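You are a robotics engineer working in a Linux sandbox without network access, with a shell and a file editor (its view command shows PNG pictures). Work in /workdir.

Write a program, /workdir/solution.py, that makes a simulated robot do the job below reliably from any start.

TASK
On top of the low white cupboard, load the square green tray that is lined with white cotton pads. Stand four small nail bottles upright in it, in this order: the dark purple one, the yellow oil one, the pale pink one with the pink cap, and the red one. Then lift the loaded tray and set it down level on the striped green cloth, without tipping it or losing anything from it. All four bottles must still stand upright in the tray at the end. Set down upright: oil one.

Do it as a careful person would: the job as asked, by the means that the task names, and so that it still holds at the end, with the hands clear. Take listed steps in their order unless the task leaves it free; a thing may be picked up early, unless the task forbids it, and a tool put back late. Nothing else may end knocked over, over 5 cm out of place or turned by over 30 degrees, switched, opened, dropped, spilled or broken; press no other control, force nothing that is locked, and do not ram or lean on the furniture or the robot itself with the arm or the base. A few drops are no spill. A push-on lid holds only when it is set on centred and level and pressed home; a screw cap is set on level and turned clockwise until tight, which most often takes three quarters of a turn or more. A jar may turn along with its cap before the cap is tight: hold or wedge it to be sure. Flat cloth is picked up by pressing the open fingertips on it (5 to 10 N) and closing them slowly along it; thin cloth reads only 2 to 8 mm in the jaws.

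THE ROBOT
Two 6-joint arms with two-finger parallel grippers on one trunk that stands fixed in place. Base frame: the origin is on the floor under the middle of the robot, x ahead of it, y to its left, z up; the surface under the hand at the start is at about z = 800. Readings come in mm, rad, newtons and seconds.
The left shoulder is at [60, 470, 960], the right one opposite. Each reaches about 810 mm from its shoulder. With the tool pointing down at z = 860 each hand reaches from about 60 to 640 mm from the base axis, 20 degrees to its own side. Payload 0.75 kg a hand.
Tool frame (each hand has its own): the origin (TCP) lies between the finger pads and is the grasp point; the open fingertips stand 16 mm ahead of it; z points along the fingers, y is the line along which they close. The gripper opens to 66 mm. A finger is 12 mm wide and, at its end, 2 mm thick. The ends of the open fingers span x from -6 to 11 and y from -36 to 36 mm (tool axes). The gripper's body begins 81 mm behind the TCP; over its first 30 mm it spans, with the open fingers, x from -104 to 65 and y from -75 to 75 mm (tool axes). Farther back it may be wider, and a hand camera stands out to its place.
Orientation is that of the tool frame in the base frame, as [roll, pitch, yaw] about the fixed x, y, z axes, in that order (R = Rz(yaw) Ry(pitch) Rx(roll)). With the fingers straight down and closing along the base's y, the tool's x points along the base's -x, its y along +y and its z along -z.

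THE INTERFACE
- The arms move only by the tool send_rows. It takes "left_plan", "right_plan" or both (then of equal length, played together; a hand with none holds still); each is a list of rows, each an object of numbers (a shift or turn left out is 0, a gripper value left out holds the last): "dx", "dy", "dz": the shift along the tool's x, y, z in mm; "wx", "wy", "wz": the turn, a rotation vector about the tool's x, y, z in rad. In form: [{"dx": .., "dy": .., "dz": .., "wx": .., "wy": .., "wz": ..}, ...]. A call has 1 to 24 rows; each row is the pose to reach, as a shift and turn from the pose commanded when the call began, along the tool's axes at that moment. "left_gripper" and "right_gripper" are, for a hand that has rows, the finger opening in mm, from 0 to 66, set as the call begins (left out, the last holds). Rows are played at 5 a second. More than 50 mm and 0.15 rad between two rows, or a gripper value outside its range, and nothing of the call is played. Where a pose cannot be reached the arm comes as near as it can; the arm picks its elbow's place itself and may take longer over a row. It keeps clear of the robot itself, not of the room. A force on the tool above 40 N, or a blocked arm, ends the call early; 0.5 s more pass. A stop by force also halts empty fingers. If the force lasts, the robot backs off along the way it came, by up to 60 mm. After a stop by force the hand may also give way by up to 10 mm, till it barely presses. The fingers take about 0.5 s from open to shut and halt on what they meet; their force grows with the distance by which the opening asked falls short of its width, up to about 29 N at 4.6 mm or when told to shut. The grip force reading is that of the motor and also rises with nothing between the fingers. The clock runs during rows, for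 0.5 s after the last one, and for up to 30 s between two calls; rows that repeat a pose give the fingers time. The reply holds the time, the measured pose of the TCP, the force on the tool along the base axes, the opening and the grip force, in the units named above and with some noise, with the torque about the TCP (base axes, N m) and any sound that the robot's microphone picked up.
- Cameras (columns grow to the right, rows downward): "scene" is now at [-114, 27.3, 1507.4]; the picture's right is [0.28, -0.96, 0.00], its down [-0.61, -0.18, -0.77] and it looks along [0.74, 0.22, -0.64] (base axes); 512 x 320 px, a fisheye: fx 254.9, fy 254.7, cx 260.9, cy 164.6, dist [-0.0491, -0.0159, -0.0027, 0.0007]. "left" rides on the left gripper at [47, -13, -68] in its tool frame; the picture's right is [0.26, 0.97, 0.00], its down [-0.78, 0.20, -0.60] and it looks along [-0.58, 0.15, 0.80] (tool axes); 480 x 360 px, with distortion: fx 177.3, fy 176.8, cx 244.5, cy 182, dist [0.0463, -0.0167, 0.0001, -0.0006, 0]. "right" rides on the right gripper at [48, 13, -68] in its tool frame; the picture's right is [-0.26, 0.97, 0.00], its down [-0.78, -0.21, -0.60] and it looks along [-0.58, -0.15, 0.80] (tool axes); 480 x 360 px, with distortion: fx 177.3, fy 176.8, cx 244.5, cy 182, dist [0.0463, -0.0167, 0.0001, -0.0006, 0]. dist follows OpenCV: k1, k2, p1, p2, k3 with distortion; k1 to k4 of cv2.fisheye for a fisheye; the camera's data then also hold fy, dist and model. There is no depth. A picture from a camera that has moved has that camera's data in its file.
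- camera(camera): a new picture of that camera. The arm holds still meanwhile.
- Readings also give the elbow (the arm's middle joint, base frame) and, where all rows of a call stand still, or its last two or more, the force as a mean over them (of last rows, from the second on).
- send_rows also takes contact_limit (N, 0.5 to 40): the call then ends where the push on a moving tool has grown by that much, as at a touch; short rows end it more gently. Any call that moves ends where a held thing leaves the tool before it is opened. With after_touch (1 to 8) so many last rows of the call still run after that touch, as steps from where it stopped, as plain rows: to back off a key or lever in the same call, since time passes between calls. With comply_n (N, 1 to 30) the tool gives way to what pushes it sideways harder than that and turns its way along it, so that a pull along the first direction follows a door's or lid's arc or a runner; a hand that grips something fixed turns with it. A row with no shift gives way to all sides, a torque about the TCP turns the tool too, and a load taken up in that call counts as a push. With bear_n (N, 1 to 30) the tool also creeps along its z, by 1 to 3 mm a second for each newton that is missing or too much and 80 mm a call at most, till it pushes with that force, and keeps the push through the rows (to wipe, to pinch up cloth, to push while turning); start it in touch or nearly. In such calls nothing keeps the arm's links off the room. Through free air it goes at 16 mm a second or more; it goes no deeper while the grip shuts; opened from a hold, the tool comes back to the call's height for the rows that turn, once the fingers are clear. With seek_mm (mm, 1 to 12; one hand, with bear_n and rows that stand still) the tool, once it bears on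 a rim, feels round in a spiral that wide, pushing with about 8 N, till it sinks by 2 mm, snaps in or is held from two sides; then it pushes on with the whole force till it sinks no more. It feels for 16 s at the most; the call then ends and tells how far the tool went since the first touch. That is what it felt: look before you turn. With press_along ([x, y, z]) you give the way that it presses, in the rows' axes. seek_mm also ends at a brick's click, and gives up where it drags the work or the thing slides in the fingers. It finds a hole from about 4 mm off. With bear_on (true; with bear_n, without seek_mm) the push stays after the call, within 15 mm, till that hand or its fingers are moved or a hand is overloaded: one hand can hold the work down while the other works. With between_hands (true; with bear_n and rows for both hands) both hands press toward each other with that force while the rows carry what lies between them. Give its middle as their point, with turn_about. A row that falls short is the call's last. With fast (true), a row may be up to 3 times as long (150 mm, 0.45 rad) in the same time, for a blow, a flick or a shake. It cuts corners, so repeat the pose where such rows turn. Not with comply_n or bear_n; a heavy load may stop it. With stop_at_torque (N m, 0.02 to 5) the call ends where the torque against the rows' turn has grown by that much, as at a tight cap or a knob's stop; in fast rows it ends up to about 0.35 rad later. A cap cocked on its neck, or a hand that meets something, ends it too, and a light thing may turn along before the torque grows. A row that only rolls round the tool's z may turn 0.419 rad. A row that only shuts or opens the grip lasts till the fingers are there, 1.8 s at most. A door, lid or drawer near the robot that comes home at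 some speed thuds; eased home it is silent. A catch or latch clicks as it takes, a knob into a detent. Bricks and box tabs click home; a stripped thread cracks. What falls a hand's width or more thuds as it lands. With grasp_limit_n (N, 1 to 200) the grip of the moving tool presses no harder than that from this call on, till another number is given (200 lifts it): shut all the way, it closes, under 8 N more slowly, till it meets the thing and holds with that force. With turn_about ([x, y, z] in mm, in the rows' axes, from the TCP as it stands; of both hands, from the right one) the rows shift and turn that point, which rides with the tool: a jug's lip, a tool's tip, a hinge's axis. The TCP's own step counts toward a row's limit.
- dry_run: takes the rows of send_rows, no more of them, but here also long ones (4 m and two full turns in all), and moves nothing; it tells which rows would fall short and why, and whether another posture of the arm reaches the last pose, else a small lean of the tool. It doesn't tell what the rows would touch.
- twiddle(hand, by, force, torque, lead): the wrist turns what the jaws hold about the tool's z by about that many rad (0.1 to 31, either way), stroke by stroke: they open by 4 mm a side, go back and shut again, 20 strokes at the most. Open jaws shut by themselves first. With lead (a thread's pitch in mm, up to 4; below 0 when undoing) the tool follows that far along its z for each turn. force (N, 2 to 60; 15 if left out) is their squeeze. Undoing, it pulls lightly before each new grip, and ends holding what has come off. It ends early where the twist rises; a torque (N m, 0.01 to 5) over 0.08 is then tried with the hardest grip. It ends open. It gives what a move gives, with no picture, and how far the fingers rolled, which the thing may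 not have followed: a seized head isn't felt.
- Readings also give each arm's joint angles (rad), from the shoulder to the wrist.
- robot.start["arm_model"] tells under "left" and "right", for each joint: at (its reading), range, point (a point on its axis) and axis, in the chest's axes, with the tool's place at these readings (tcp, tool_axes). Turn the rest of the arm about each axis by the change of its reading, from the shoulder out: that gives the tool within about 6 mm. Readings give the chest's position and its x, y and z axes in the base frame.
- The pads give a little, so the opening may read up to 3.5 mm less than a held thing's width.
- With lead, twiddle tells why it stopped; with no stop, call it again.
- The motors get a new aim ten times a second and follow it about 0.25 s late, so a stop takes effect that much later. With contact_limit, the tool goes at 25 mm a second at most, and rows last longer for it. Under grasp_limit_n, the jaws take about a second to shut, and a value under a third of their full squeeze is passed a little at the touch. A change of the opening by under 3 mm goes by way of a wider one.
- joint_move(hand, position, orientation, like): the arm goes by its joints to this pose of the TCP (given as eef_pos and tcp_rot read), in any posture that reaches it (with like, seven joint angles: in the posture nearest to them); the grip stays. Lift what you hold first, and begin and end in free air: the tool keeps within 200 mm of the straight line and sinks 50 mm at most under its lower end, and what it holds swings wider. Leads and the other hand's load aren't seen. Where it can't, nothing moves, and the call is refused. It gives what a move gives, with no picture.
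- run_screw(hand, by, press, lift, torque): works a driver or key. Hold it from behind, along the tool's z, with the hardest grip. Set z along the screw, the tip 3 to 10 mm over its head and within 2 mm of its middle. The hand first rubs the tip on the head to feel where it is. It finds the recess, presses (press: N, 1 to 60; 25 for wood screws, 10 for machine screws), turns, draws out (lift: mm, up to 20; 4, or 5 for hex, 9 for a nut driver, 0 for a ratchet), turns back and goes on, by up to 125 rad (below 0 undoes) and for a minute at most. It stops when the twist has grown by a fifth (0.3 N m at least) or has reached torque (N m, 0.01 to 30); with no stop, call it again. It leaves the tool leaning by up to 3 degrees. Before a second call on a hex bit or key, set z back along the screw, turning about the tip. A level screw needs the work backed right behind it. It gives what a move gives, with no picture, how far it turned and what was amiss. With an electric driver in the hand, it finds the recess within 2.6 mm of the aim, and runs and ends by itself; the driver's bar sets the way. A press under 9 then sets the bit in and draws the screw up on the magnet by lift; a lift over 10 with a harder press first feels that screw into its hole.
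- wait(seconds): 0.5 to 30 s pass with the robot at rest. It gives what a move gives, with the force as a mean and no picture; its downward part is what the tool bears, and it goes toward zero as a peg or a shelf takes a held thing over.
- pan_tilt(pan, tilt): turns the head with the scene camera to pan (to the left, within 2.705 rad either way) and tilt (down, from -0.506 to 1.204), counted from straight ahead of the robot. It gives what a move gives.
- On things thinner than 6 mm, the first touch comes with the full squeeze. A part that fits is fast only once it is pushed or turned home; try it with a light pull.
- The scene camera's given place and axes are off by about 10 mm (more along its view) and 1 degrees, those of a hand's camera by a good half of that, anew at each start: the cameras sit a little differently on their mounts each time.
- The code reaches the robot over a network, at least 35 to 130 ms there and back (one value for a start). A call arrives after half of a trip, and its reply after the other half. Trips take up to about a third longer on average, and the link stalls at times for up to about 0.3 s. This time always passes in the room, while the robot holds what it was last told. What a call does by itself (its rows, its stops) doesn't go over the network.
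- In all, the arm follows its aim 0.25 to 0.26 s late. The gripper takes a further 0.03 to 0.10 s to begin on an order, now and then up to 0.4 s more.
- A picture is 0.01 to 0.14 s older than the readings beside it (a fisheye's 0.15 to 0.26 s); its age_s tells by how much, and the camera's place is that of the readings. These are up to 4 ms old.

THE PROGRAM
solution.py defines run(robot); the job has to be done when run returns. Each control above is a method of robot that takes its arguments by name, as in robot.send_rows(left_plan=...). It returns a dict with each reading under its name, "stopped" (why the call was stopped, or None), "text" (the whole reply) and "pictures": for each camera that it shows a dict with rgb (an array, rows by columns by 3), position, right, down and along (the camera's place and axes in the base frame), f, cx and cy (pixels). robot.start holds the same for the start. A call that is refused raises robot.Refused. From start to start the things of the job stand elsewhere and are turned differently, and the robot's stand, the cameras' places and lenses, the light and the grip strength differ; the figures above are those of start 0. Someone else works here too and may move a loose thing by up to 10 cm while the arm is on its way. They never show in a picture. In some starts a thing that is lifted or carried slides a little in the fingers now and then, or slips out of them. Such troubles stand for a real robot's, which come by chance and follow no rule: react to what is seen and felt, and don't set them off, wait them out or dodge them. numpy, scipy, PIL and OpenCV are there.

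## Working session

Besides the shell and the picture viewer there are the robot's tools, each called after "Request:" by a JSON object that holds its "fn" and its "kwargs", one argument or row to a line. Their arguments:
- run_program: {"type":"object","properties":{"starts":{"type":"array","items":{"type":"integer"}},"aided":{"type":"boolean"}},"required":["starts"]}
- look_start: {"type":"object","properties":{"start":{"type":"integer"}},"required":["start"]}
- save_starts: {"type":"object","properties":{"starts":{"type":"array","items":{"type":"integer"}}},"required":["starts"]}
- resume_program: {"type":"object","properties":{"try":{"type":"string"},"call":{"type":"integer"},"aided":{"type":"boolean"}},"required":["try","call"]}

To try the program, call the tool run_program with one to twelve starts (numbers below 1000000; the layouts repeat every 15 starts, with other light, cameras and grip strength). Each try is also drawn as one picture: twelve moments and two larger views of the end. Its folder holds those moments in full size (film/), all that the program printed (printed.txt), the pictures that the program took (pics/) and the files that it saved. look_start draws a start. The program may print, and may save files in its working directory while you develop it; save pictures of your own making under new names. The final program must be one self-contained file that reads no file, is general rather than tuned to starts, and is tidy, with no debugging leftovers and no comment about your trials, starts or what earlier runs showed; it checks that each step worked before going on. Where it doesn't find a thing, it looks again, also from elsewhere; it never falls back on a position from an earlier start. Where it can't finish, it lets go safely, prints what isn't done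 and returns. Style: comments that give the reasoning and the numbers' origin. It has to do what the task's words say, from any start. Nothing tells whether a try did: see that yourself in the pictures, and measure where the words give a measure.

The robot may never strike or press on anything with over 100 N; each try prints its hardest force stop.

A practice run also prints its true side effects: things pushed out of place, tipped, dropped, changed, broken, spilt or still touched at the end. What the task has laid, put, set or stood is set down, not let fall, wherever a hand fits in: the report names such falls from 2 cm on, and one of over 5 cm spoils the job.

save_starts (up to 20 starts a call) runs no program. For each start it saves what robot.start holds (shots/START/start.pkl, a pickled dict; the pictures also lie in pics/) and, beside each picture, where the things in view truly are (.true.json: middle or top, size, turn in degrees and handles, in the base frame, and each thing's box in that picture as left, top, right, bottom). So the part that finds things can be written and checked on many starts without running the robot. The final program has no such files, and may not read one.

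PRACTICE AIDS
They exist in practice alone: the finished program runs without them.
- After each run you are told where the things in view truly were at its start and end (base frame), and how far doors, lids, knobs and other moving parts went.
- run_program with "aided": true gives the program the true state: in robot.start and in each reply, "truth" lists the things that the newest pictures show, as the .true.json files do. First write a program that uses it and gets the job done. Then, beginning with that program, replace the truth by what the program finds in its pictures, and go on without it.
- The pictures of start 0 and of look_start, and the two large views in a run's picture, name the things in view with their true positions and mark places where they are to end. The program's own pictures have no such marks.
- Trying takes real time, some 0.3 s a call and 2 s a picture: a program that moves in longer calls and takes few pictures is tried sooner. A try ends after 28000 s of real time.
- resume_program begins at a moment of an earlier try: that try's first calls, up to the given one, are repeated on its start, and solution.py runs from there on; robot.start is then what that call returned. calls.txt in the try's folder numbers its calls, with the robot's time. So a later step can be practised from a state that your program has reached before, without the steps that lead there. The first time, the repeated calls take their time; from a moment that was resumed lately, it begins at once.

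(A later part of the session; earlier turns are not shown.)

```bash
cd /workdir/dev; sed -n 75,215p p4_find.py; cat ../runs/048_start36036/pics/201_right.json; cat reg_seek.py
```

```text
        a = np.linspace(-0.8, 0.8, 5)[:, None]
        for end, sign in ((0, -1), (-1, 1)):
            h, r = CAP_PROFILE[0][end], CAP_PROFILE[1][end]
            ring = np.sin(a) * side + np.cos(a) * near * (-sign if high > h else sign)
            points.append(self.at(h) + r * ring)
            out = np.cross(np.cross(self.axis, ring), unit(points[-1] - eye))
            outward.append(unit(out * np.sign(out @ self.axis)[:, None] * sign))
        return np.vstack(points), np.vstack(outward)

    def hue(self, views):
        """The liquid's colour in the views: its hue and its strength."""
        total, n = np.zeros(3), 0
        for view in views:
            side = unit(np.cross(self.axis, view.place - self.foot))
            near = np.cross(side, self.axis)
            if self.fallen():
                points = self.at(np.arange(4.0, 25, 4))[:, None] + np.outer([-9, -3, 3, 9], side)
            else:       # from above, the liquid shows through the shoulder, over the label
                arc = [11 * (np.cos(a) * near + np.sin(a) * side) for a in np.linspace(-1.1, 1.1, 5)]
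                points = self.at(np.array([21.0, 24.0, 27.0]))[:, None] + arc
            uv = view.pixels(points).reshape(-1, 2)
            uv = uv[view.shows(uv)]
            total, n = total + sample(view.rgb, uv).sum(0), n + len(uv)
        r, g, b = total / max(n, 1)
        return np.arctan2(b - g, r - g), np.hypot(b - g, r - g) / (r + g + b + 0.1)

    def right_colour(self, views):
        """The pink one is pale, cap and all. The others have some colour, and are nearer to their own hue than to another's."""
        hue, strength = self.hue(views)
        if self.kind == 'pink':
            caps = [(view, view.pixels(self.at(np.linspace(42, 68, 5)))) for view in views]
            black = np.concatenate([sample(view.black, uv)[view.shows(uv)] for view, uv in caps])
            return strength < 0.1 and (black < 0.6).sum() >= len(black) / 2
        off = {kind: abs(wrap(hue - own)) for kind, own in LIQUID_HUE.items()}
        return strength > 0.04 and min(off, key=off.get) == self.kind and off[self.kind] < 0.7


def fit_cap(views, guess, spread=STANDING, axes=np.eye(3), others=()):
    """Fits the cap's outline, which is much plainer than the glass's. spread: how far the guess may be shifted along,
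    and turned about, the axes. Gives the bottle and the views that agree with it."""
    x, spread, bottle = np.zeros(6), np.array(spread, float), guess
    for reach in (6.0, 3.0, 1.5):       # how many mm each round seeks the edges
        found = []
        for view in views:
            points, outward = bottle.outline(view.place)
            uv = view.pixels(points)
            step = view.pixels(points + outward) - uv
            scale, normal = np.median(np.linalg.norm(step, axis=1)), unit(step)
            shown = view.shows(uv) & ~bottle.hides(points, view.place) & ~view.behind(points, others)
            if shown.sum() < 10:
                continue
            # The pink cap's pale top counts as much as its side, and so does the side that the fingers shade black.
            image = np.maximum(np.minimum(1.4 * view.pink, 1), view.black) if guess.kind == 'pink' else view.black
            blends = sample(image, uv + 3 * normal) > 0.62      # against a deep shadow no edge can be asked for
            span = max(reach * scale, 1.5)
            uv, score = find_edges(image, uv, normal, span, lambda a, fall, b: fall * (a > 0.4) * (a - b > 0.15))
            shown &= (score > 0.04) | ~blends
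            found.append((view, shown & (score > 0.04), uv, normal, shown, scale))
        if sum(f[1].sum() for f in found) < 8:
            return guess, []

        def misses(x):
            varied = guess.varied(axes @ x[:3], axes @ x[3:])
            return [((v.pixels(varied.outline(v.place)[0]) - uv) * n).sum(1)[ok] for v, ok, uv, n, *_ in found]
        x = robust_fit(lambda x: np.concatenate(misses(x)), x, spread, reach / 2)
        bottle = guess.varied(axes @ x[:3], axes @ x[3:])
    # A view agrees if most of what it shows of the outline is met within 0.75 mm or a good pixel, on both sides and on an end.
    agree = []
    for (view, ok, _, _, shown, scale), miss in zip(found, misses(x)):
        close = np.zeros(len(ok), bool)
        close[ok] = np.abs(miss) < max(1.3, 0.75 * scale)
        met, asked = np.add.reduceat([close, shown], [0, 9, 18, 23], axis=1, dtype=int)
        if met.sum() >= max(0.6 * asked.sum(), 8) and (met[:2] >= np.minimum(asked[:2] // 2, 3)).all() and met[2:].max() >= 3:
            agree.append(view)
            bottle.support += np.exp(-miss ** 2).sum()
    return bottle, agree


def cap_scores(views, kind, feet, axis):
    """For each of feet: how much the views show a cap there, and none beside it or past its ends. Far views count less."""
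    total, count, middle = 0, 0, feet + CAP_MIDDLE * axis
    for view in views:
        sight = unit(view.place - middle)
        side = unit(np.cross(axis, sight))
        up = np.cross(sight, side)
        # Half the cap's length as seen: its ends are discs, which add to it when seen from above.
        half = 19.8 * (up @ axis)[..., None] * up + 8 * np.abs(sight @ axis)[..., None] * up
        image = view.pink if kind == 'pink' else view.black

        def at(offset):
            uv = view.pixels(middle + offset).astype(np.float32)
            return cv2.remap(image, uv[..., 0], uv[..., 1], cv2.INTER_LINEAR), view.shows(uv)
        inside, shown = zip(*map(at, (half - 4 * up, 4 * up - half, 5 * side, -5 * side)))
        outside = [value * seen for value, seen in map(at, (half + 4 * up, -4 * up - half, 14 * side, -14 * side))]
        shown = np.all(shown, 0) * 250 / np.maximum(np.linalg.norm(middle - view.place, axis=-1), 250)
        total = total + shown * np.clip((np.min(inside, 0) + np.mean(inside, 0)) / 2 - np.mean(outside, 0), 0, 1)
        count = count + shown
    return (total / (count + 0.5)).astype(np.float32)


def attitudes(rests, step):
    """Each (height of the foot, rise of the axis), turned all round in steps of so many degrees."""
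    return [(height, np.cos(rise) * heading(a) + np.sin(rise) * UP)
            for height, rise in rests for a in np.radians(np.arange(0, 360, step))]


UPRIGHT = [(0.0, UP)]
FLAT = attitudes([(BODY_RADIUS, 0.0)], 15)
# On the tray's wall a bottle can rest with its cap, its shoulder or its foot, or lean against it.
PROPPED = attitudes([(16, 0.14), (15, 0.36), (27, -0.26)], 15) + attitudes([(7, 1.15)], 30)


def guess_bottles(views, kind, table, near=None, radius=40, ways=UPRIGHT, others=()):
    """Places of a bottle with the right colour, the likeliest first: anywhere, or with its cap within radius of near."""
    xs, ys = (MAP_X, MAP_Y) if near is None else (c + np.arange(-radius, radius + 1, MAP_STEP) for c in near[:2])
    grid, guesses = level_grid(xs, ys, table), []
    for height, axis in ways:
        feet = grid + height * UP - CAP_MIDDLE * axis * [1, 1, 0]
        score = cap_scores(views, kind, feet, axis)
        peaks = (score == cv2.dilate(score, np.ones((7, 7), np.uint8))) & (score > 0.12)
        guesses += [(s, Bottle(kind, foot, axis)) for s, foot in zip(score[peaks], feet[peaks])]
    for _, guess in sorted(guesses, key=lambda g: -g[0])[:60 * len(ways)]:
        inside = guess.at(np.array([BODY_HIGH / 2, CAP_MIDDLE]))
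        if all(b.distance(inside).min() > 0 for b in others) and guess.right_colour(views):
            yield guess


def seek_bottle(views, kind, table, near=None, radius=40, ways=UPRIGHT, others=()):
    """Of the guesses that two views agree on (or the only one), the best borne out; else None."""
    found = []
    for guess in islice(guess_bottles(views, kind, table, near, radius, ways, others), 6 if ways is UPRIGHT else 24):
        bottle, agree = fit_cap(views, guess, STANDING if guess.tilt() == 0 else FALLEN, others=others)
        if len(agree) >= min(2, len(views)) and bottle.rests(table) and bottle.right_colour(agree):
            # The pink cap looks much the same from either end; the body's faint pink tells which way it lies.
            hue, strength = bottle.hue(agree)
            pinkish = min(strength, 0.025) * np.cos(hue - PINK_HUE) if kind == 'pink' else 0
            found.append((bottle.support * (1 + 15 * pinkish), bottle))
    return max(found, key=lambda f: f[0])[1] if found else None
{"position": [260.0, -256.1, 1022.4], "right": [0.1393, 0.9732, 0.1829], "down": [0.4919, -0.2284, 0.8402], "along": [0.8594, -0.027, -0.5105], "f": 177.3, "cx": 244.5, "cy": 182.0, "fy": 176.8, "dist": [0.0463, -0.0167, 0.0001, -0.0006, 0], "model": "radial", "age_s": 0.042}"""standing search on the start views, on single hover views and with the bottle's kind absent"""
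from replay import *
from p6_job import *
import sys,glob,re
for d in sorted(sum([glob.glob(f'/workdir/runs/{a}*') for a in sys.argv[1:]],[])):
    run=d.split('/')[-1];m=re.findall(r'(\d+) \S+ get_ready miss',open(d+'/trace.txt').read())
    if not m:continue
    V,H,k=views(run,run+'/state.pkl');c0=int(m[-1]);A=[x for x in V if c0-29<=x[0]<=c0];T=A[-1][2];z=k['table'];out=[]
    for vs in([x[1] for x in A],[x[1] for x in A[:3]]):
      for kind,nm in zip(ORDER,NAMES):
        b=seek_bottle(vs,kind,z);out.append('%.0f'%apart(b.foot,T[nm]['centre']) if b else '-')
      out.append('|')
    vs=[x for x in V if x[1].hand.side=='right'][-3:];T=V[-1][2]
    for kind,nm in zip(ORDER,NAMES):
        b=seek_bottle([x[1] for x in vs],kind,z);out.append('%.0f'%apart(b.foot,T[nm]['centre']) if b else '-')
    print(run,*out)
```

```bash
cd /workdir; cmp solution.py dev/final_048.py && echo same; wc -l solution.py dev/p*.py
```

```text
same
  1930 solution.py
    99 dev/p1_geom.py
   210 dev/p2_arm.py
   401 dev/p3_view.py
   212 dev/p4_find.py
   278 dev/p5_plan.py
   730 dev/p6_job.py
    11 dev/plot.py
  3871 total
```

```bash
cd /workdir/dev; cat p6_job.py
```

```text
from p5_plan import *
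#--
# ---------------------------------------------------------------- The job

ORDER = ['purple', 'oil', 'pink', 'red']
TABLE = 800.0           # as given; the calibration refines it
# Where the left hand waits and watches: out of the right arm's way, and over the tallest things on its side of the cupboard.
PARK = np.array([290.0, 190.0, 1125.0])
# Places to look at in a search; together their pictures cover what the right hand reaches of the cupboard.
LOOKOUTS = [(450, -40), (420, -260), (440, 90), (540, -120), (330, -100), (540, 40), (330, 60), (500, -330)]
# Views of the tray as (distance, lean, swing, roll), in mm and degrees, which between them turn every joint.
CALIBRATION_VIEWS = [(260, 30, 0, 0), (190, 25, -35, 0), (160, 0, 0, -50), (135, 0, 0, 50),
                     (160, 25, 30, 0), (170, 42, 0, 0), (300, 10, -20, 0)]
SHORT_HOLD = CAP_TOP - 6        # higher up, half of each pad is off the cap
TRAY_LIFT = 38.0        # well clear of the cloth even if the tray sags, and no great fall should it slip
TRAY_LEG = 70.0         # the tray is carried so far between two checks
MOST_SAG = np.radians(8)        # the tray's far edge then hangs 18 mm low, and is still clear of the cloth
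MOST_MISHAPS, MOST_ALIKE = 12, 4        # what has failed in the same way so often won't work next time either
FAILURES = Mishap, ValueError, IndexError       # the last two come from a fit to a picture that shows nothing to fit


class Job:
    def __init__(self, robot):
        self.hand, self.watcher = Hand(robot, 'right'), Hand(robot, 'left')
        self.ready = self.parked = False
        self.table = TABLE
        self.tray = self.cloth = None           # their poses
        self.bottles = {}
        self.lost = []                          # the bottles that are no longer where they were last seen
        self.wall = self.square = None          # by which wall the tray is to be carried, and at which yaw set down
        self.first = self.places = None         # where the bottles first stood, and a grid of places free of other things
        self.front, self.clutter = None, []     # the x of the cupboard's edge, and blocks round the other things on it
        self.held = self.held_width = None      # the bottle in the fingers (tool frame), and their opening on it
        self.home = None                        # where it stood
        self.pinch = None                       # the tray in the fingers
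        self.stood = 0                          # so many bottles stand in the tray in their order
        self.carried = False                    # the tray has been carried to the cloth since the last one was put in
        self.upset = False                      # a step has failed, so what is known may no longer be true

    # ---- What is known

    def loaded(self, kind):
        bottle = self.bottles.get(kind)
        return bool(bottle) and bottle.tilt() < 0.15 and off_middle(bottle.foot, self.tray) < TRAY_HALF - 12

    def others(self, kind):
        return [b for k, b in self.bottles.items() if k != kind and k not in self.lost]

    def fallen(self):
        return [k for k, b in self.bottles.items() if b.fallen() and k not in self.lost]

    def on_cloth(self, p):
        return self.cloth is not None and off_middle(p, self.cloth) < CLOTH_HALF

    def ground(self, p):
        """The point under p on the cupboard, or on the cloth."""
        return np.r_[p[:2], self.table + CLOTH_HIGH * self.on_cloth(p)]

    def take_tray(self, p, yaw):
        """The tray now rests at p, and what stood in it has moved with it."""
        tray = self.ground(p), yawed(yaw)
        for kind in list(filter(self.loaded, ORDER)):
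            self.bottles[kind] = Bottle(kind, self.bottles[kind].seen_from(*self.tray).placed(*tray).foot)
        self.tray = tray

    def left_to_do(self):
        left = ['the %s bottle is not stood in the tray' % kind for kind in ORDER[self.stood:]]
        if not (self.carried and all(map(self.on_cloth, corners(self.tray)))):
            left.append('the loaded tray is not set down on the cloth')
        return left

    # ---- Looking

    def park(self):
        if not self.parked:
            self.watcher.move(PARK, facing(PARK, np.r_[LOOKOUTS[0], TABLE]))
            self.parked = True

    def watch(self, target):
        """Turns the left hand's camera on target, from as near as it reaches but outside the right hand's 260 mm."""
        target = np.r_[target[:2], self.table]
        way = unit((PARK - target) * [1, 1, 0])
        for back in range(260, 700, 20):
            p = target + min(back, (PARK - target) @ way) * way + (PARK[2] - self.table) * UP
            if self.watcher.chain.slack(p, facing(p, target)) > 2 * SLACK:
                break
        self.parked = False
        self.watcher.move(p, facing(p, target))

    def clear_height(self, R):
        """The TCP's height at which all of the hand passes well over the caps."""
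        return self.table + CAP_TOP + 26 - (HAND[OPEN_PICK] @ R[2]).min()

    def rise(self):
        p, R = self.hand.pose()
        if p[2] < self.clear_height(R):
            self.hand.move(np.r_[p[:2], self.clear_height(R)], step=10)

    def go(self, p, R, grip):
        """Takes the empty hand there, over all the bottles, with the left one out of its way."""
        self.park()
        way = self.hand.sweep(p, R, 30)
        self.hand.follow([(np.r_[place[:2], max(place[2], self.clear_height(axes) - 4)], axes) for place, axes in way], grip)

    def look_at(self, target, distance=260.0, lean=30, swing=0, roll=0):
        """A picture of target from the right hand (angles in degrees), which leans further where it wouldn't reach."""
        hand, target = self.hand, np.r_[target[:2], self.table]
        for degrees in range(lean, 66, 3):
            R = pointing(bearing(target - hand.chain.shoulder) + np.radians(swing), np.radians(degrees)) @ yawed(np.radians(roll))
            p = target - distance * R[:, 2]
            p[2] = max(p[2], self.clear_height(R))
            while room(p + HAND[OPEN_PICK] @ R.T, self.clutter) < 2 * ROOM:
                p[2] += 5
            if hand.chain.slack(p, R) > 1.5 * SLACK and at_ease(hand.chain, R, p):
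                self.go(p, R, OPEN_WIDE)
                break
        return hand.look()

    def see_tray(self, views):
        """Takes the tray's place from these views. False if they don't show it."""
        def fitted(p, R, bottles=()):
            return TrayFit(views, self.ground(p), R, bottles=bottles, ground=CLOTH_GREEN if self.on_cloth(p) else 1)
        fit = fitted(*self.tray, self.bottles.values())
        for some in [views] + [[v] for v in views if len(views) > 1]:
            found = not fit.sure and seek_tray(some, self.table)
            other = found and fitted(*found)
            if other and other.sure:
                fit = other
        if fit.good:        # a square looks the same after each quarter turn; the nearest keeps its walls' numbers
            yaw = bearing(self.tray[1][:, 0])
            self.take_tray(fit.p, yaw + wrap(bearing(fit.R[:, 0]) - yaw, np.pi / 2))
        return fit.good

    def see_cloth(self, views):
        """Takes the cloth's place from these views. False if they don't show it."""
        found = seek_cloth(views, self.table, self.tray, self.cloth)
        self.cloth = found or self.cloth
        return bool(found)

    def still_there(self, kind, views):
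        """Whether two of the views show the bottle about where it was. If so, takes its place from them."""
        was = self.bottles[kind]
        bottle, agree = fit_cap(views, was, (6, 6, 2, 0.05, 0.05, 0.1), others=self.others(kind))
        there = len(agree) >= 2 and apart(bottle.foot, was.foot) < 8 and bottle.rests(self.table)
        if there:
            self.bottles[kind] = bottle
        return there

    def see_bottle(self, kind, views, tried):
        """Takes the bottle's place from two or more views. False if they don't show it."""
        known = kind in self.bottles
        if len(views) < 2:
            return False
        if known and self.still_there(kind, views):
            return True
        bottle = seek_bottle(views, kind, self.table)
        if known and not bottle and len(views) > 2:
            bottle = self.seek_fallen(kind, views[-4:], tried)
        if bottle:
            self.bottles[kind] = bottle
        return bool(bottle)

    def seek_fallen(self, kind, views, tried):
        """Far views only hint at a lying bottle, which may have rolled some 200 mm. Three near, steep ones tell how it lies."""
        others = self.others(kind)
        guesses = guess_bottles(views, kind, self.table, self.bottles[kind].foot, 210, FLAT[::2], others)
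        caps = (guess.at(CAP_MIDDLE) for guess in guesses)
        cap = next((c for c in caps if c[0] > self.front and all(apart(c, t) > 25 for t in tried)), None)
        if cap is None or len(tried) > 3:
            return None
        tried.append(cap)
        near = [self.look_at(cap, 130, lean, swing) for lean, swing in ((15, 45), (0, 0), (15, -45))]
        return seek_bottle(near, kind, self.table, cap, 24, UPRIGHT + FLAT + PROPPED, others)

    def find(self, name, see, views, was, distance):
        """Looks till see(views) has it: where it was, from three sides, and then all over the cupboard."""
        views = list(views)
        places = [(was, swing) for swing in (0, 30, -30) if was is not None] + [(t, 0) for t in LOOKOUTS]
        while not (views and see(views)):
            if not places:
                raise Mishap('the %s is not to be seen' % name)
            target, swing = places.pop(0)
            views.append(self.look_at(target, distance, 20, swing))

    def find_tray(self, views):
        was = self.tray[0]
        self.find('tray', lambda v: self.see_tray(v[-2:]), views, was, 170)
        if apart(self.tray[0], was) > 25:       # it was seen off the picture's middle: look straight at it
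            self.see_tray([self.look_at(self.tray[0], 170, 20)])

    def find_cloth(self, views=()):
        was = self.cloth and self.cloth[0]
        self.find('cloth', self.see_cloth, views, was, 300)
        if was is not None and apart(self.cloth[0], was) > 25:
            self.see_cloth([self.look_at(self.cloth[0], 300, 20)])

    def find_bottle(self, kind, views):
        was, tried = self.bottles.get(kind), []
        self.find(kind + ' bottle', lambda v: self.see_bottle(kind, v, tried), views, was and was.foot, 220)

    def survey(self):
        """Finds everything anew, and counts the bottles that still stand in the tray."""
        self.park()
        views = [self.watcher.look()] + [self.look_at(self.tray[0], 200, 25, swing) for swing in (-25, 25)]
        self.find_tray(views)
        self.find_cloth()
        self.lost = [kind for kind in ORDER if not self.still_there(kind, views)]
        for kind in list(self.lost):
            with suppress(Mishap):
                self.find_bottle(kind, views)
                self.lost.remove(kind)
        if self.lost and not self.fallen():     # fallen ones may hide it, and are dealt with first
            raise Mishap('the %s bottle is not to be seen' % self.lost[0])
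        self.stood = min([self.stood] + [k for k, kind in enumerate(ORDER) if not self.loaded(kind)])

    # ---- Getting ready

    def see_fingers(self, hand):
        """Calibrates a camera on its fingers, at two openings. Before something dark they don't show, so the hand turns."""
        for _ in range(4):
            views = []
            for width in (44, OPEN_WIDE):
                hand.hold(3, width)
                views.append(hand.look())
            if fit_mount(hand, views):
                return
            hand.move(hand.pose()[0], hand.pose()[1] @ yawed(0.4))
        raise Mishap('the %s camera does not show its fingers' % hand.side)

    def calibrate_arms(self):
        """Finds the tray and calibrates both arms on it. Gives the views taken, which show the whole cupboard."""
        hand, watcher = self.hand, self.watcher
        views = [watcher.look()]
        for lookout in LOOKOUTS:
            views.append(self.look_at(lookout))
            found = seek_tray(views[-1:], TABLE) or seek_tray(views, TABLE)
            if found:
                break
        else:
            raise Mishap('the tray is not to be seen')
        target, fits = found[0], []
        views = views[:1] + [self.look_at(target, *how) for how in CALIBRATION_VIEWS]
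        views += [self.look_at(LOOKOUTS[k]) for k in (2, 0, 1)]
        self.parked = False
        for shift, roll in (([90, -110, 0], 0.6), ([10, -160, 0], -0.6), ([70, -60, 0], -0.3)):
            watcher.move(PARK + shift, facing(PARK + shift, target, roll))
            views.append(watcher.look())
        self.park()
        for view in views:      # uncalibrated, each view puts the tray some centimetres and degrees off
            found = seek_tray([view], TABLE)
            if found and apart(found[0], target) < 70:
                fits.append(TrayFit([view], *found, spans=(12, 6, 3, 2.5), spread=(20, 20, 15, 0.06, 0.06, 0.1)))
        fits = [fit for fit in fits if fit.good]
        while sum(f.edges[0][0].hand is hand for f in fits) >= 5:
            self.tray, misses = calibrate([hand, watcher], fits, TABLE)
            if max(misses) < 1.5:       # pixels; a view that is further off took something else for a wall
                return views
            fits.pop(int(np.argmax(misses)))
        raise Mishap('too few pictures agree on the tray')

    def get_ready(self):
        # The left hand gains its height in the first part of its way, before it comes to the tall things.
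        z, way = self.watcher.pose()[0][2], self.watcher.line(PARK, facing(PARK, np.r_[LOOKOUTS[0], TABLE]), 20)
        self.watcher.follow([(np.r_[p[:2], min(z + 2.5 * (p[2] - z), PARK[2])], R) for p, R in way])
        self.parked = True
        self.see_fingers(self.hand)
        self.see_fingers(self.watcher)
        views = self.calibrate_arms()
        self.table, self.bottles, self.cloth = self.tray[0][2], {}, None
        for view in views:
            view.update()
        for kind in ORDER:
            self.find_bottle(kind, views)
        self.find_cloth(views)
        yaw = bearing(self.tray[1][:, 0])
        self.square = yaw + np.clip(wrap(bearing(self.cloth[1][:, 0]) - yaw, np.pi / 2), -MOST_TURN, MOST_TURN)
        self.wall = self.wall_grip([])[0]
        self.mark_out()
        self.ready = True

    def mark_out(self):
        """Between the bottles, the tray and the middle of the cloth the cupboard's top is free. As the pictures show,
        other things stand close behind the bottles, up to 140 mm high, and a spray bottle of 280 mm farther to their left."""
        self.first = {kind: bottle.foot for kind, bottle in self.bottles.items()}
        feet = np.array(list(self.first.values()))
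        hull = cv2.convexHull(np.float32([*feet, self.tray[0], *corners(self.cloth)])[:, :2].copy())
< truncated lines 287-424 >
... Mishap('the %s bottle keeps sliding in the fingers' % self.held.kind)

    def hop(self, p, R):
        """Takes the held bottle over the pose p, R, at the least height at which nothing is in its way."""
        hand, others = self.hand, self.others(self.held.kind) + self.clutter
        points, way = np.vstack([HAND[OPEN_PLACE], self.held.points()]), hand.sweep(p, R, 16)
        for lift in range(20, 130, 10):
            clouds = [place + lift * UP + points @ axes.T for place, axes in way]
            if min(min(room(c, others), c[:, 2].min() - self.table - TRAY_HIGH) for c in clouds) > ROOM:
                break
        hand.move(hand.pose()[0] + lift * UP, step=8, within=4)
        hand.follow([(place + lift * UP, axes) for place, axes in way])

    def settle(self, p, R):
        """Lowers what the hand holds till it rests, with the hand at p, R. The arm gives about 1 mm for each newton,
        so aiming a little too deep presses gently; friction may hold it up, and then it aims deeper."""
        self.hand.move(p - 1 * UP, R, step=3.5, free=False)
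        if self.hand.pose()[0][2] > p[2] + 2:
            self.hand.move(p - 3.5 * UP, R, step=3.5, free=False)

    def put_down(self, p, R, width=OPEN_PLACE):
        """Lets go of the held bottle once it rests, with the hand at p, R."""
        if self.hand.pose()[0][2] > p[2] + TRAY_HIGH / 2:       # the last correction, while it is still over any wall
            self.hand.move(p + TRAY_HIGH * UP, R, step=6, within=2)
        self.settle(p, R)
        self.hand.hold(4, width)
        self.bottles[self.held.kind] = self.held.placed(p, R)
        self.held = None

    def set_down(self, spot):
        """Stands the held bottle upright on spot, just under it. The fingers leave its cap upwards before the hand draws back."""
        R = self.hand.pose()[1]
        R = levelling(R @ self.held.axis, UP) @ R
        self.put_down(spot - R @ self.held.foot, R)
        p, R = self.hand.pose()
        self.hand.follow(self.hand.line(p + 30 * UP, R, 10) + [self.hover(p, R)])

    def load(self, kind):
        self.pick(kind)
        self.see_tray([self.lift(), self.watcher.look()])
        self.check_hold()
        place = self.choose_spot()
        spot = self.tray[0] + self.tray[1] @ place
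        for _ in range(4):
            self.carry(spot)
            if not self.see_tray([self.in_hand(), self.watcher.look()]):
                raise Mishap('the tray is not under the %s bottle' % kind)
            was, spot = spot, self.tray[0] + self.tray[1] @ place
            if apart(spot, was) < 6 and self.held.placed(*self.hand.pose()).tilt() < 0.08:      # else the plan no longer holds
                break
        else:
            raise Mishap('the %s bottle does not come to rest over its place' % kind)
        self.set_down(spot)
        view = self.hand.look()
        bottle, agree = fit_cap([view], self.bottles[kind], (6, 6, 1.5, 0.03, 0.03, 0.01))
        if agree:
            self.bottles[kind] = bottle
        else:
            self.find_bottle(kind, [view, self.watcher.look()])
        if not self.loaded(kind):
            raise Mishap('the %s bottle does not stand in the tray' % kind)
        self.stood, self.carried = self.stood + 1, False

    # ---- A fallen bottle

    def take_fallen(self, kind, width, p, R):
        """Comes down along the fingers to the grasp p, R, corrects it by a close look, and grips."""
        hand, was = self.hand, self.bottles[kind]
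        near = p - 28 * R[:, 2]
        self.go(np.r_[near[:2], max(near[2], self.clear_height(R))], R, width)
        hand.move(near, R, step=10, within=2)
        bottle, agree = fit_cap([hand.look()], was, (6, 6, 1, 0.02, 0.02, 0.08))
        if not agree:
            bottle = was
        hand.move(p + (bottle.at(CAP_MIDDLE) - was.at(CAP_MIDDLE)) * [1, 1, 0], R, step=6, within=2.5)
        self.grip(bottle)
        self.home = None

    def open_places(self):
        """The places at which a bottle is clear of the tray and of the cloth's edge."""
        return np.array([self.ground(p) for p in self.places
                         if off_middle(p, self.tray) > TRAY_HALF + 30 and abs(off_middle(p, self.cloth) - CLOTH_HALF) > 22])

    def spots_aside(self, kind):
        """The best places to stand a bottle out of the way: with room for the open fingers, and near where it first stood."""
        def worth(place):
            return min(room(place + BODY_RADIUS * UP, self.others(kind)), 70) - 0.1 * apart(place, self.first[kind])
        return sorted(self.open_places(), key=worth, reverse=True)[:8]

    def move_fallen(self, kind):
        """Stands a fallen bottle up or, if no grasp allows that, lays it down so that one will. False if it can't be got at."""
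        hand, bottle, obstacles = self.hand, self.bottles[kind], self.others(kind) + self.clutter
        grasps = fallen_grasps(hand.chain, bottle, obstacles, self.tray, self.ground(bottle.foot)[2] + TRAY_FLOOR)
        obstacles.append(Block(self.tray, TRAY_HALF, TRAY_HIGH))
        beds = plan_beds(hand.chain, kind, self.open_places(), obstacles, self.cloth)
        plan = plan_rescue(hand.chain, bottle, grasps[:150], self.spots_aside(kind), beds[:40], obstacles)
        if plan is None:
            return False
        width, grasp, (p, R) = plan
        end = bottle.seen_from(*grasp).placed(p, R)
        self.take_fallen(kind, width, *grasp)
        self.hop(p, R)
        if end.fallen():
            self.put_down(p, R, width)
            hand.move(p - 28 * R[:, 2], R, step=8)
            self.rise()
        else:
            self.in_hand()
            self.set_down(self.ground(end.foot))
        self.find_bottle(kind, [self.watcher.look()])
        return True

    def make_way(self):
        """Takes the standing bottle that is nearest to the fallen ones out of their way, if it is within the fingers' span."""
        lying = [self.bottles[kind] for kind in self.fallen()]
        near = {k: room(b.points(), lying) for k, b in self.bottles.items() if not b.fallen() and k not in self.lost}
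        if min(near.values(), default=100) > 50:
            raise Mishap('the fallen %s bottle cannot be got at' % lying[0].kind)
        kind = min(near, key=near.get)
        self.pick(kind)
        self.stood = min(self.stood, ORDER.index(kind))
        self.lift()
        spot = self.spots_aside(kind)[0]
        self.carry(spot)
        self.in_hand()
        self.set_down(spot)
        raise Mishap('the %s bottle stood in the way of a fallen one' % kind)

    def right_up(self, turn_no):
        """Stands up one of the fallen bottles; with each turn_no it begins with another."""
        fallen = self.fallen()
        kind = next(filter(self.move_fallen, np.roll(fallen, -turn_no).tolist()), None)
        if kind is None:
            self.make_way()
        if self.bottles[kind].fallen():
            self.move_fallen(kind)
        if self.bottles[kind].fallen():
            raise Mishap('the %s bottle still lies' % kind)
        self.upset = len(fallen + self.lost) > 1        # those that lay beside it may have rolled

    # ---- The tray

    def wall_grip(self, bottles):
        plan = plan_tray(self.hand.chain, self.tray, self.cloth[0], wrap(self.square - bearing(self.tray[1][:, 0])), bottles)
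        if plan is None:
            raise Mishap('the tray or the cloth is out of reach')
        return plan

    def take_wall(self, wall, p, R):
        """Comes down astride the wall till the fingertips stand on the ground, and pinches it."""
        hand, was = self.hand, self.tray[0]
        p = p + (self.ground(p)[2] - was[2]) * UP       # the tray may lie across the cloth's edge
        self.go(p + WALL_HOVER * UP, R, 0)
        empty = hand.squeeze
        self.watch(was)
        hand.move(p + WALL_HOVER * UP, R, within=2, grip=OPEN_WALL)
        hand.move(p + 60 * UP, R, step=10, within=2)
        # The fingers have 5 mm of room across the wall, and as much between the bottles.
        if not self.see_tray([hand.look(), self.watcher.look()]) or apart(self.tray[0], was) > 4.5:
            raise Mishap('the tray is not under the hand')
        hand.move(p + 18 * UP, R, step=10, within=1.2)
        hand.move(p + 4 * UP, R, step=5, free=False)
        hand.hold(3, 6)     # nearly shut before they touch the pads, which they would drag along
        for depth in (3, 6, 9):     # till they sink no more: the wall is low, and each mm of it counts against the tray's weight
            z = hand.pose()[0][2]
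            hand.move(p - depth * UP, R, step=3, free=False)
            if z - hand.pose()[0][2] < 1:
                break
        if hand.pose()[0][2] > p[2] + 5:
            raise Mishap('the fingers do not get down beside the wall')
        hand.hold(5, 0)
        # The wall sinks into the pads and reads only tenths of a mm, but it raises the squeeze by a quarter or more.
        if hand.width < 0.15 and hand.squeeze < 1.2 * empty:
            hand.hold(3, 4.5)
            raise Mishap('the fingers missed the wall')
        out = self.tray[1] @ SIDES[wall]        # the fingers have drawn the wall between them
        drawn = self.tray[0] + out * ((hand.pose()[0] + hand.pose()[1] @ FINGER_END - self.tray[0]) @ out - WALL)
        self.take_tray(drawn, bearing(self.tray[1][:, 0]))
        self.pinch = Pinch(hand.look(), (self.tray[0], turn(-SAG * np.cross(UP, out)) @ self.tray[1]), self.bottles.values())

    def pinching(self):
        """The squeeze is steady within 3 % on the wall, and falls by over 20 % without it."""
        return self.hand.squeeze > 0.89 * self.pinch.squeeze

    def hanging(self):
        """The place and yaw of the pinched tray."""
        p, R = self.hand.pose()
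        return p + R @ self.pinch.p, bearing(R @ self.pinch.R[:, 0])

    def holding_tray_at(self, p, yaw):
        """The hand's pose at which the pinched tray is level at p."""
        R = yawed(yaw) @ self.pinch.R.T
        return p - R @ self.pinch.p, R

    def check_pinch(self):
        """A sagging tray pries the fingers apart. Only then is the camera asked too, since the pads that it goes by may creep."""
        if not self.pinching():
            raise Mishap('the tray has slipped out')
        pried = (self.hand.width - self.pinch.width) / (TRAY_HIGH - 2 * TRAY_FLOOR)     # the wall's tilt between the fingers
        if pried > 0 and max(pried, self.pinch.sag(self.hand.look())) > MOST_SAG:
            raise Mishap('the tray sags in the fingers')

    def carry_tray(self):
        self.survey()
        if self.stood < len(ORDER):
            return
        hand = self.hand
        self.take_wall(*self.wall_grip(list(self.bottles.values())))
        hand.move(hand.pose()[0] + TRAY_LIFT * UP, step=5, free=False)
        self.check_pinch()
        start, yaw = self.hanging()
        legs = int(np.ceil(apart(start, self.cloth[0]) / TRAY_LEG))
        for part in np.linspace(0, 1, legs + 1)[1:]:
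            place = np.r_[(start + part * (self.cloth[0] - start))[:2], self.table + TRAY_LIFT]
            hand.move(*self.holding_tray_at(place, yaw + part * wrap(self.square - yaw)), step=10, free=False)
            self.check_pinch()
        self.put_tray_down()
        self.survey()
        if self.left_to_do():
            raise Mishap('after the carry, ' + self.left_to_do()[0])

    def put_tray_down(self):
        """Lowers the tray, level, till it rests; then the fingers go straight up between the bottles."""
        hand, (p, yaw) = self.hand, self.hanging()
        rest = max(self.ground(corner)[2] for corner in corners((p, yawed(yaw))))
        p, R = self.holding_tray_at(np.r_[p[:2], rest], yaw)
        hand.move(p + 10 * UP, R, step=5, free=False)
        if not self.pinching():     # empty fingers must not come down on the wall: that would tip the tray up
            raise Mishap('the tray has slipped out')
        self.settle(p, R)
        self.take_tray(*self.hanging())
        self.pinch, self.carried = None, apart(self.tray[0], self.cloth[0]) < 15       # else it has been put down on the way
        # The inner fingertip stands on the cotton pads and would ruck them up under the bottles:
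        # it opens just enough to free the 3 mm wall, and further only once it is off them.
        hand.hold(4, 4.5)
        p, R = hand.pose()
        hand.move(p + 6 * UP, R, step=3, free=False)
        hand.hold(3, 9)
        hand.move(p + 25 * UP, R, step=6)
        hand.move(p + 110 * UP, levelling(R[:, 2], -UP) @ R, step=10)

    # ---- The whole

    def free_hand(self):
        """After a mishap: puts down what the hand still holds, and takes the hand up out of the way."""
        hand = self.hand
        if self.pinch and self.pinching():
            self.put_tray_down()
        elif self.pinch:
            self.take_tray(*self.hanging())
            self.pinch = None
        if self.held and self.holding() and self.home is not None:
            home, self.home = self.home, None       # should this fail too, the bottle is put down where it then is
            self.carry(home)
            self.set_down(home)
        if self.held:
            p, R = hand.pose()
            bottle = self.held.placed(p, R)
            p = p + (self.ground(bottle.foot)[2] - bottle.points()[:, 2].min()) * UP
            if self.holding():
                self.put_down(p, R, OPEN_PICK)
            else:       # it is sought first under where it slipped
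                hand.hold(3, OPEN_PLACE)
                self.bottles[bottle.kind], self.held = self.held.placed(p, R), None
        self.rise()

    def step(self, mishaps):
        """Does what is next, after so many mishaps."""
        if self.upset:
            self.free_hand()
            if self.ready:
                self.survey()
            self.upset = False
        elif not self.ready:
            self.get_ready()
        elif self.fallen():
            self.right_up(mishaps)
        elif self.stood < len(ORDER):
            self.load(ORDER[self.stood])
        else:
            self.carry_tray()

    def do(self):
        mishaps = []
        while self.upset or self.left_to_do():
            try:
                self.step(len(mishaps))
            except FAILURES as mishap:
                self.upset = True
                mishaps.append(str(mishap))
                print('A step failed: %s.' % mishap)
                if len(mishaps) >= MOST_MISHAPS or mishaps.count(str(mishap)) >= MOST_ALIKE:
                    return self.give_up()
        print('The four bottles stand in the tray, and the tray stands on the cloth.')

    def give_up(self):
        for _ in range(3):
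            try:
                self.free_hand()
                break
            except FAILURES as mishap:
                print('The hand is not yet free: %s.' % mishap)
        print('Not done: %s.' % '; '.join(self.left_to_do() or ['the end could not be checked']))


def run(robot):
    Job(robot).do()
```

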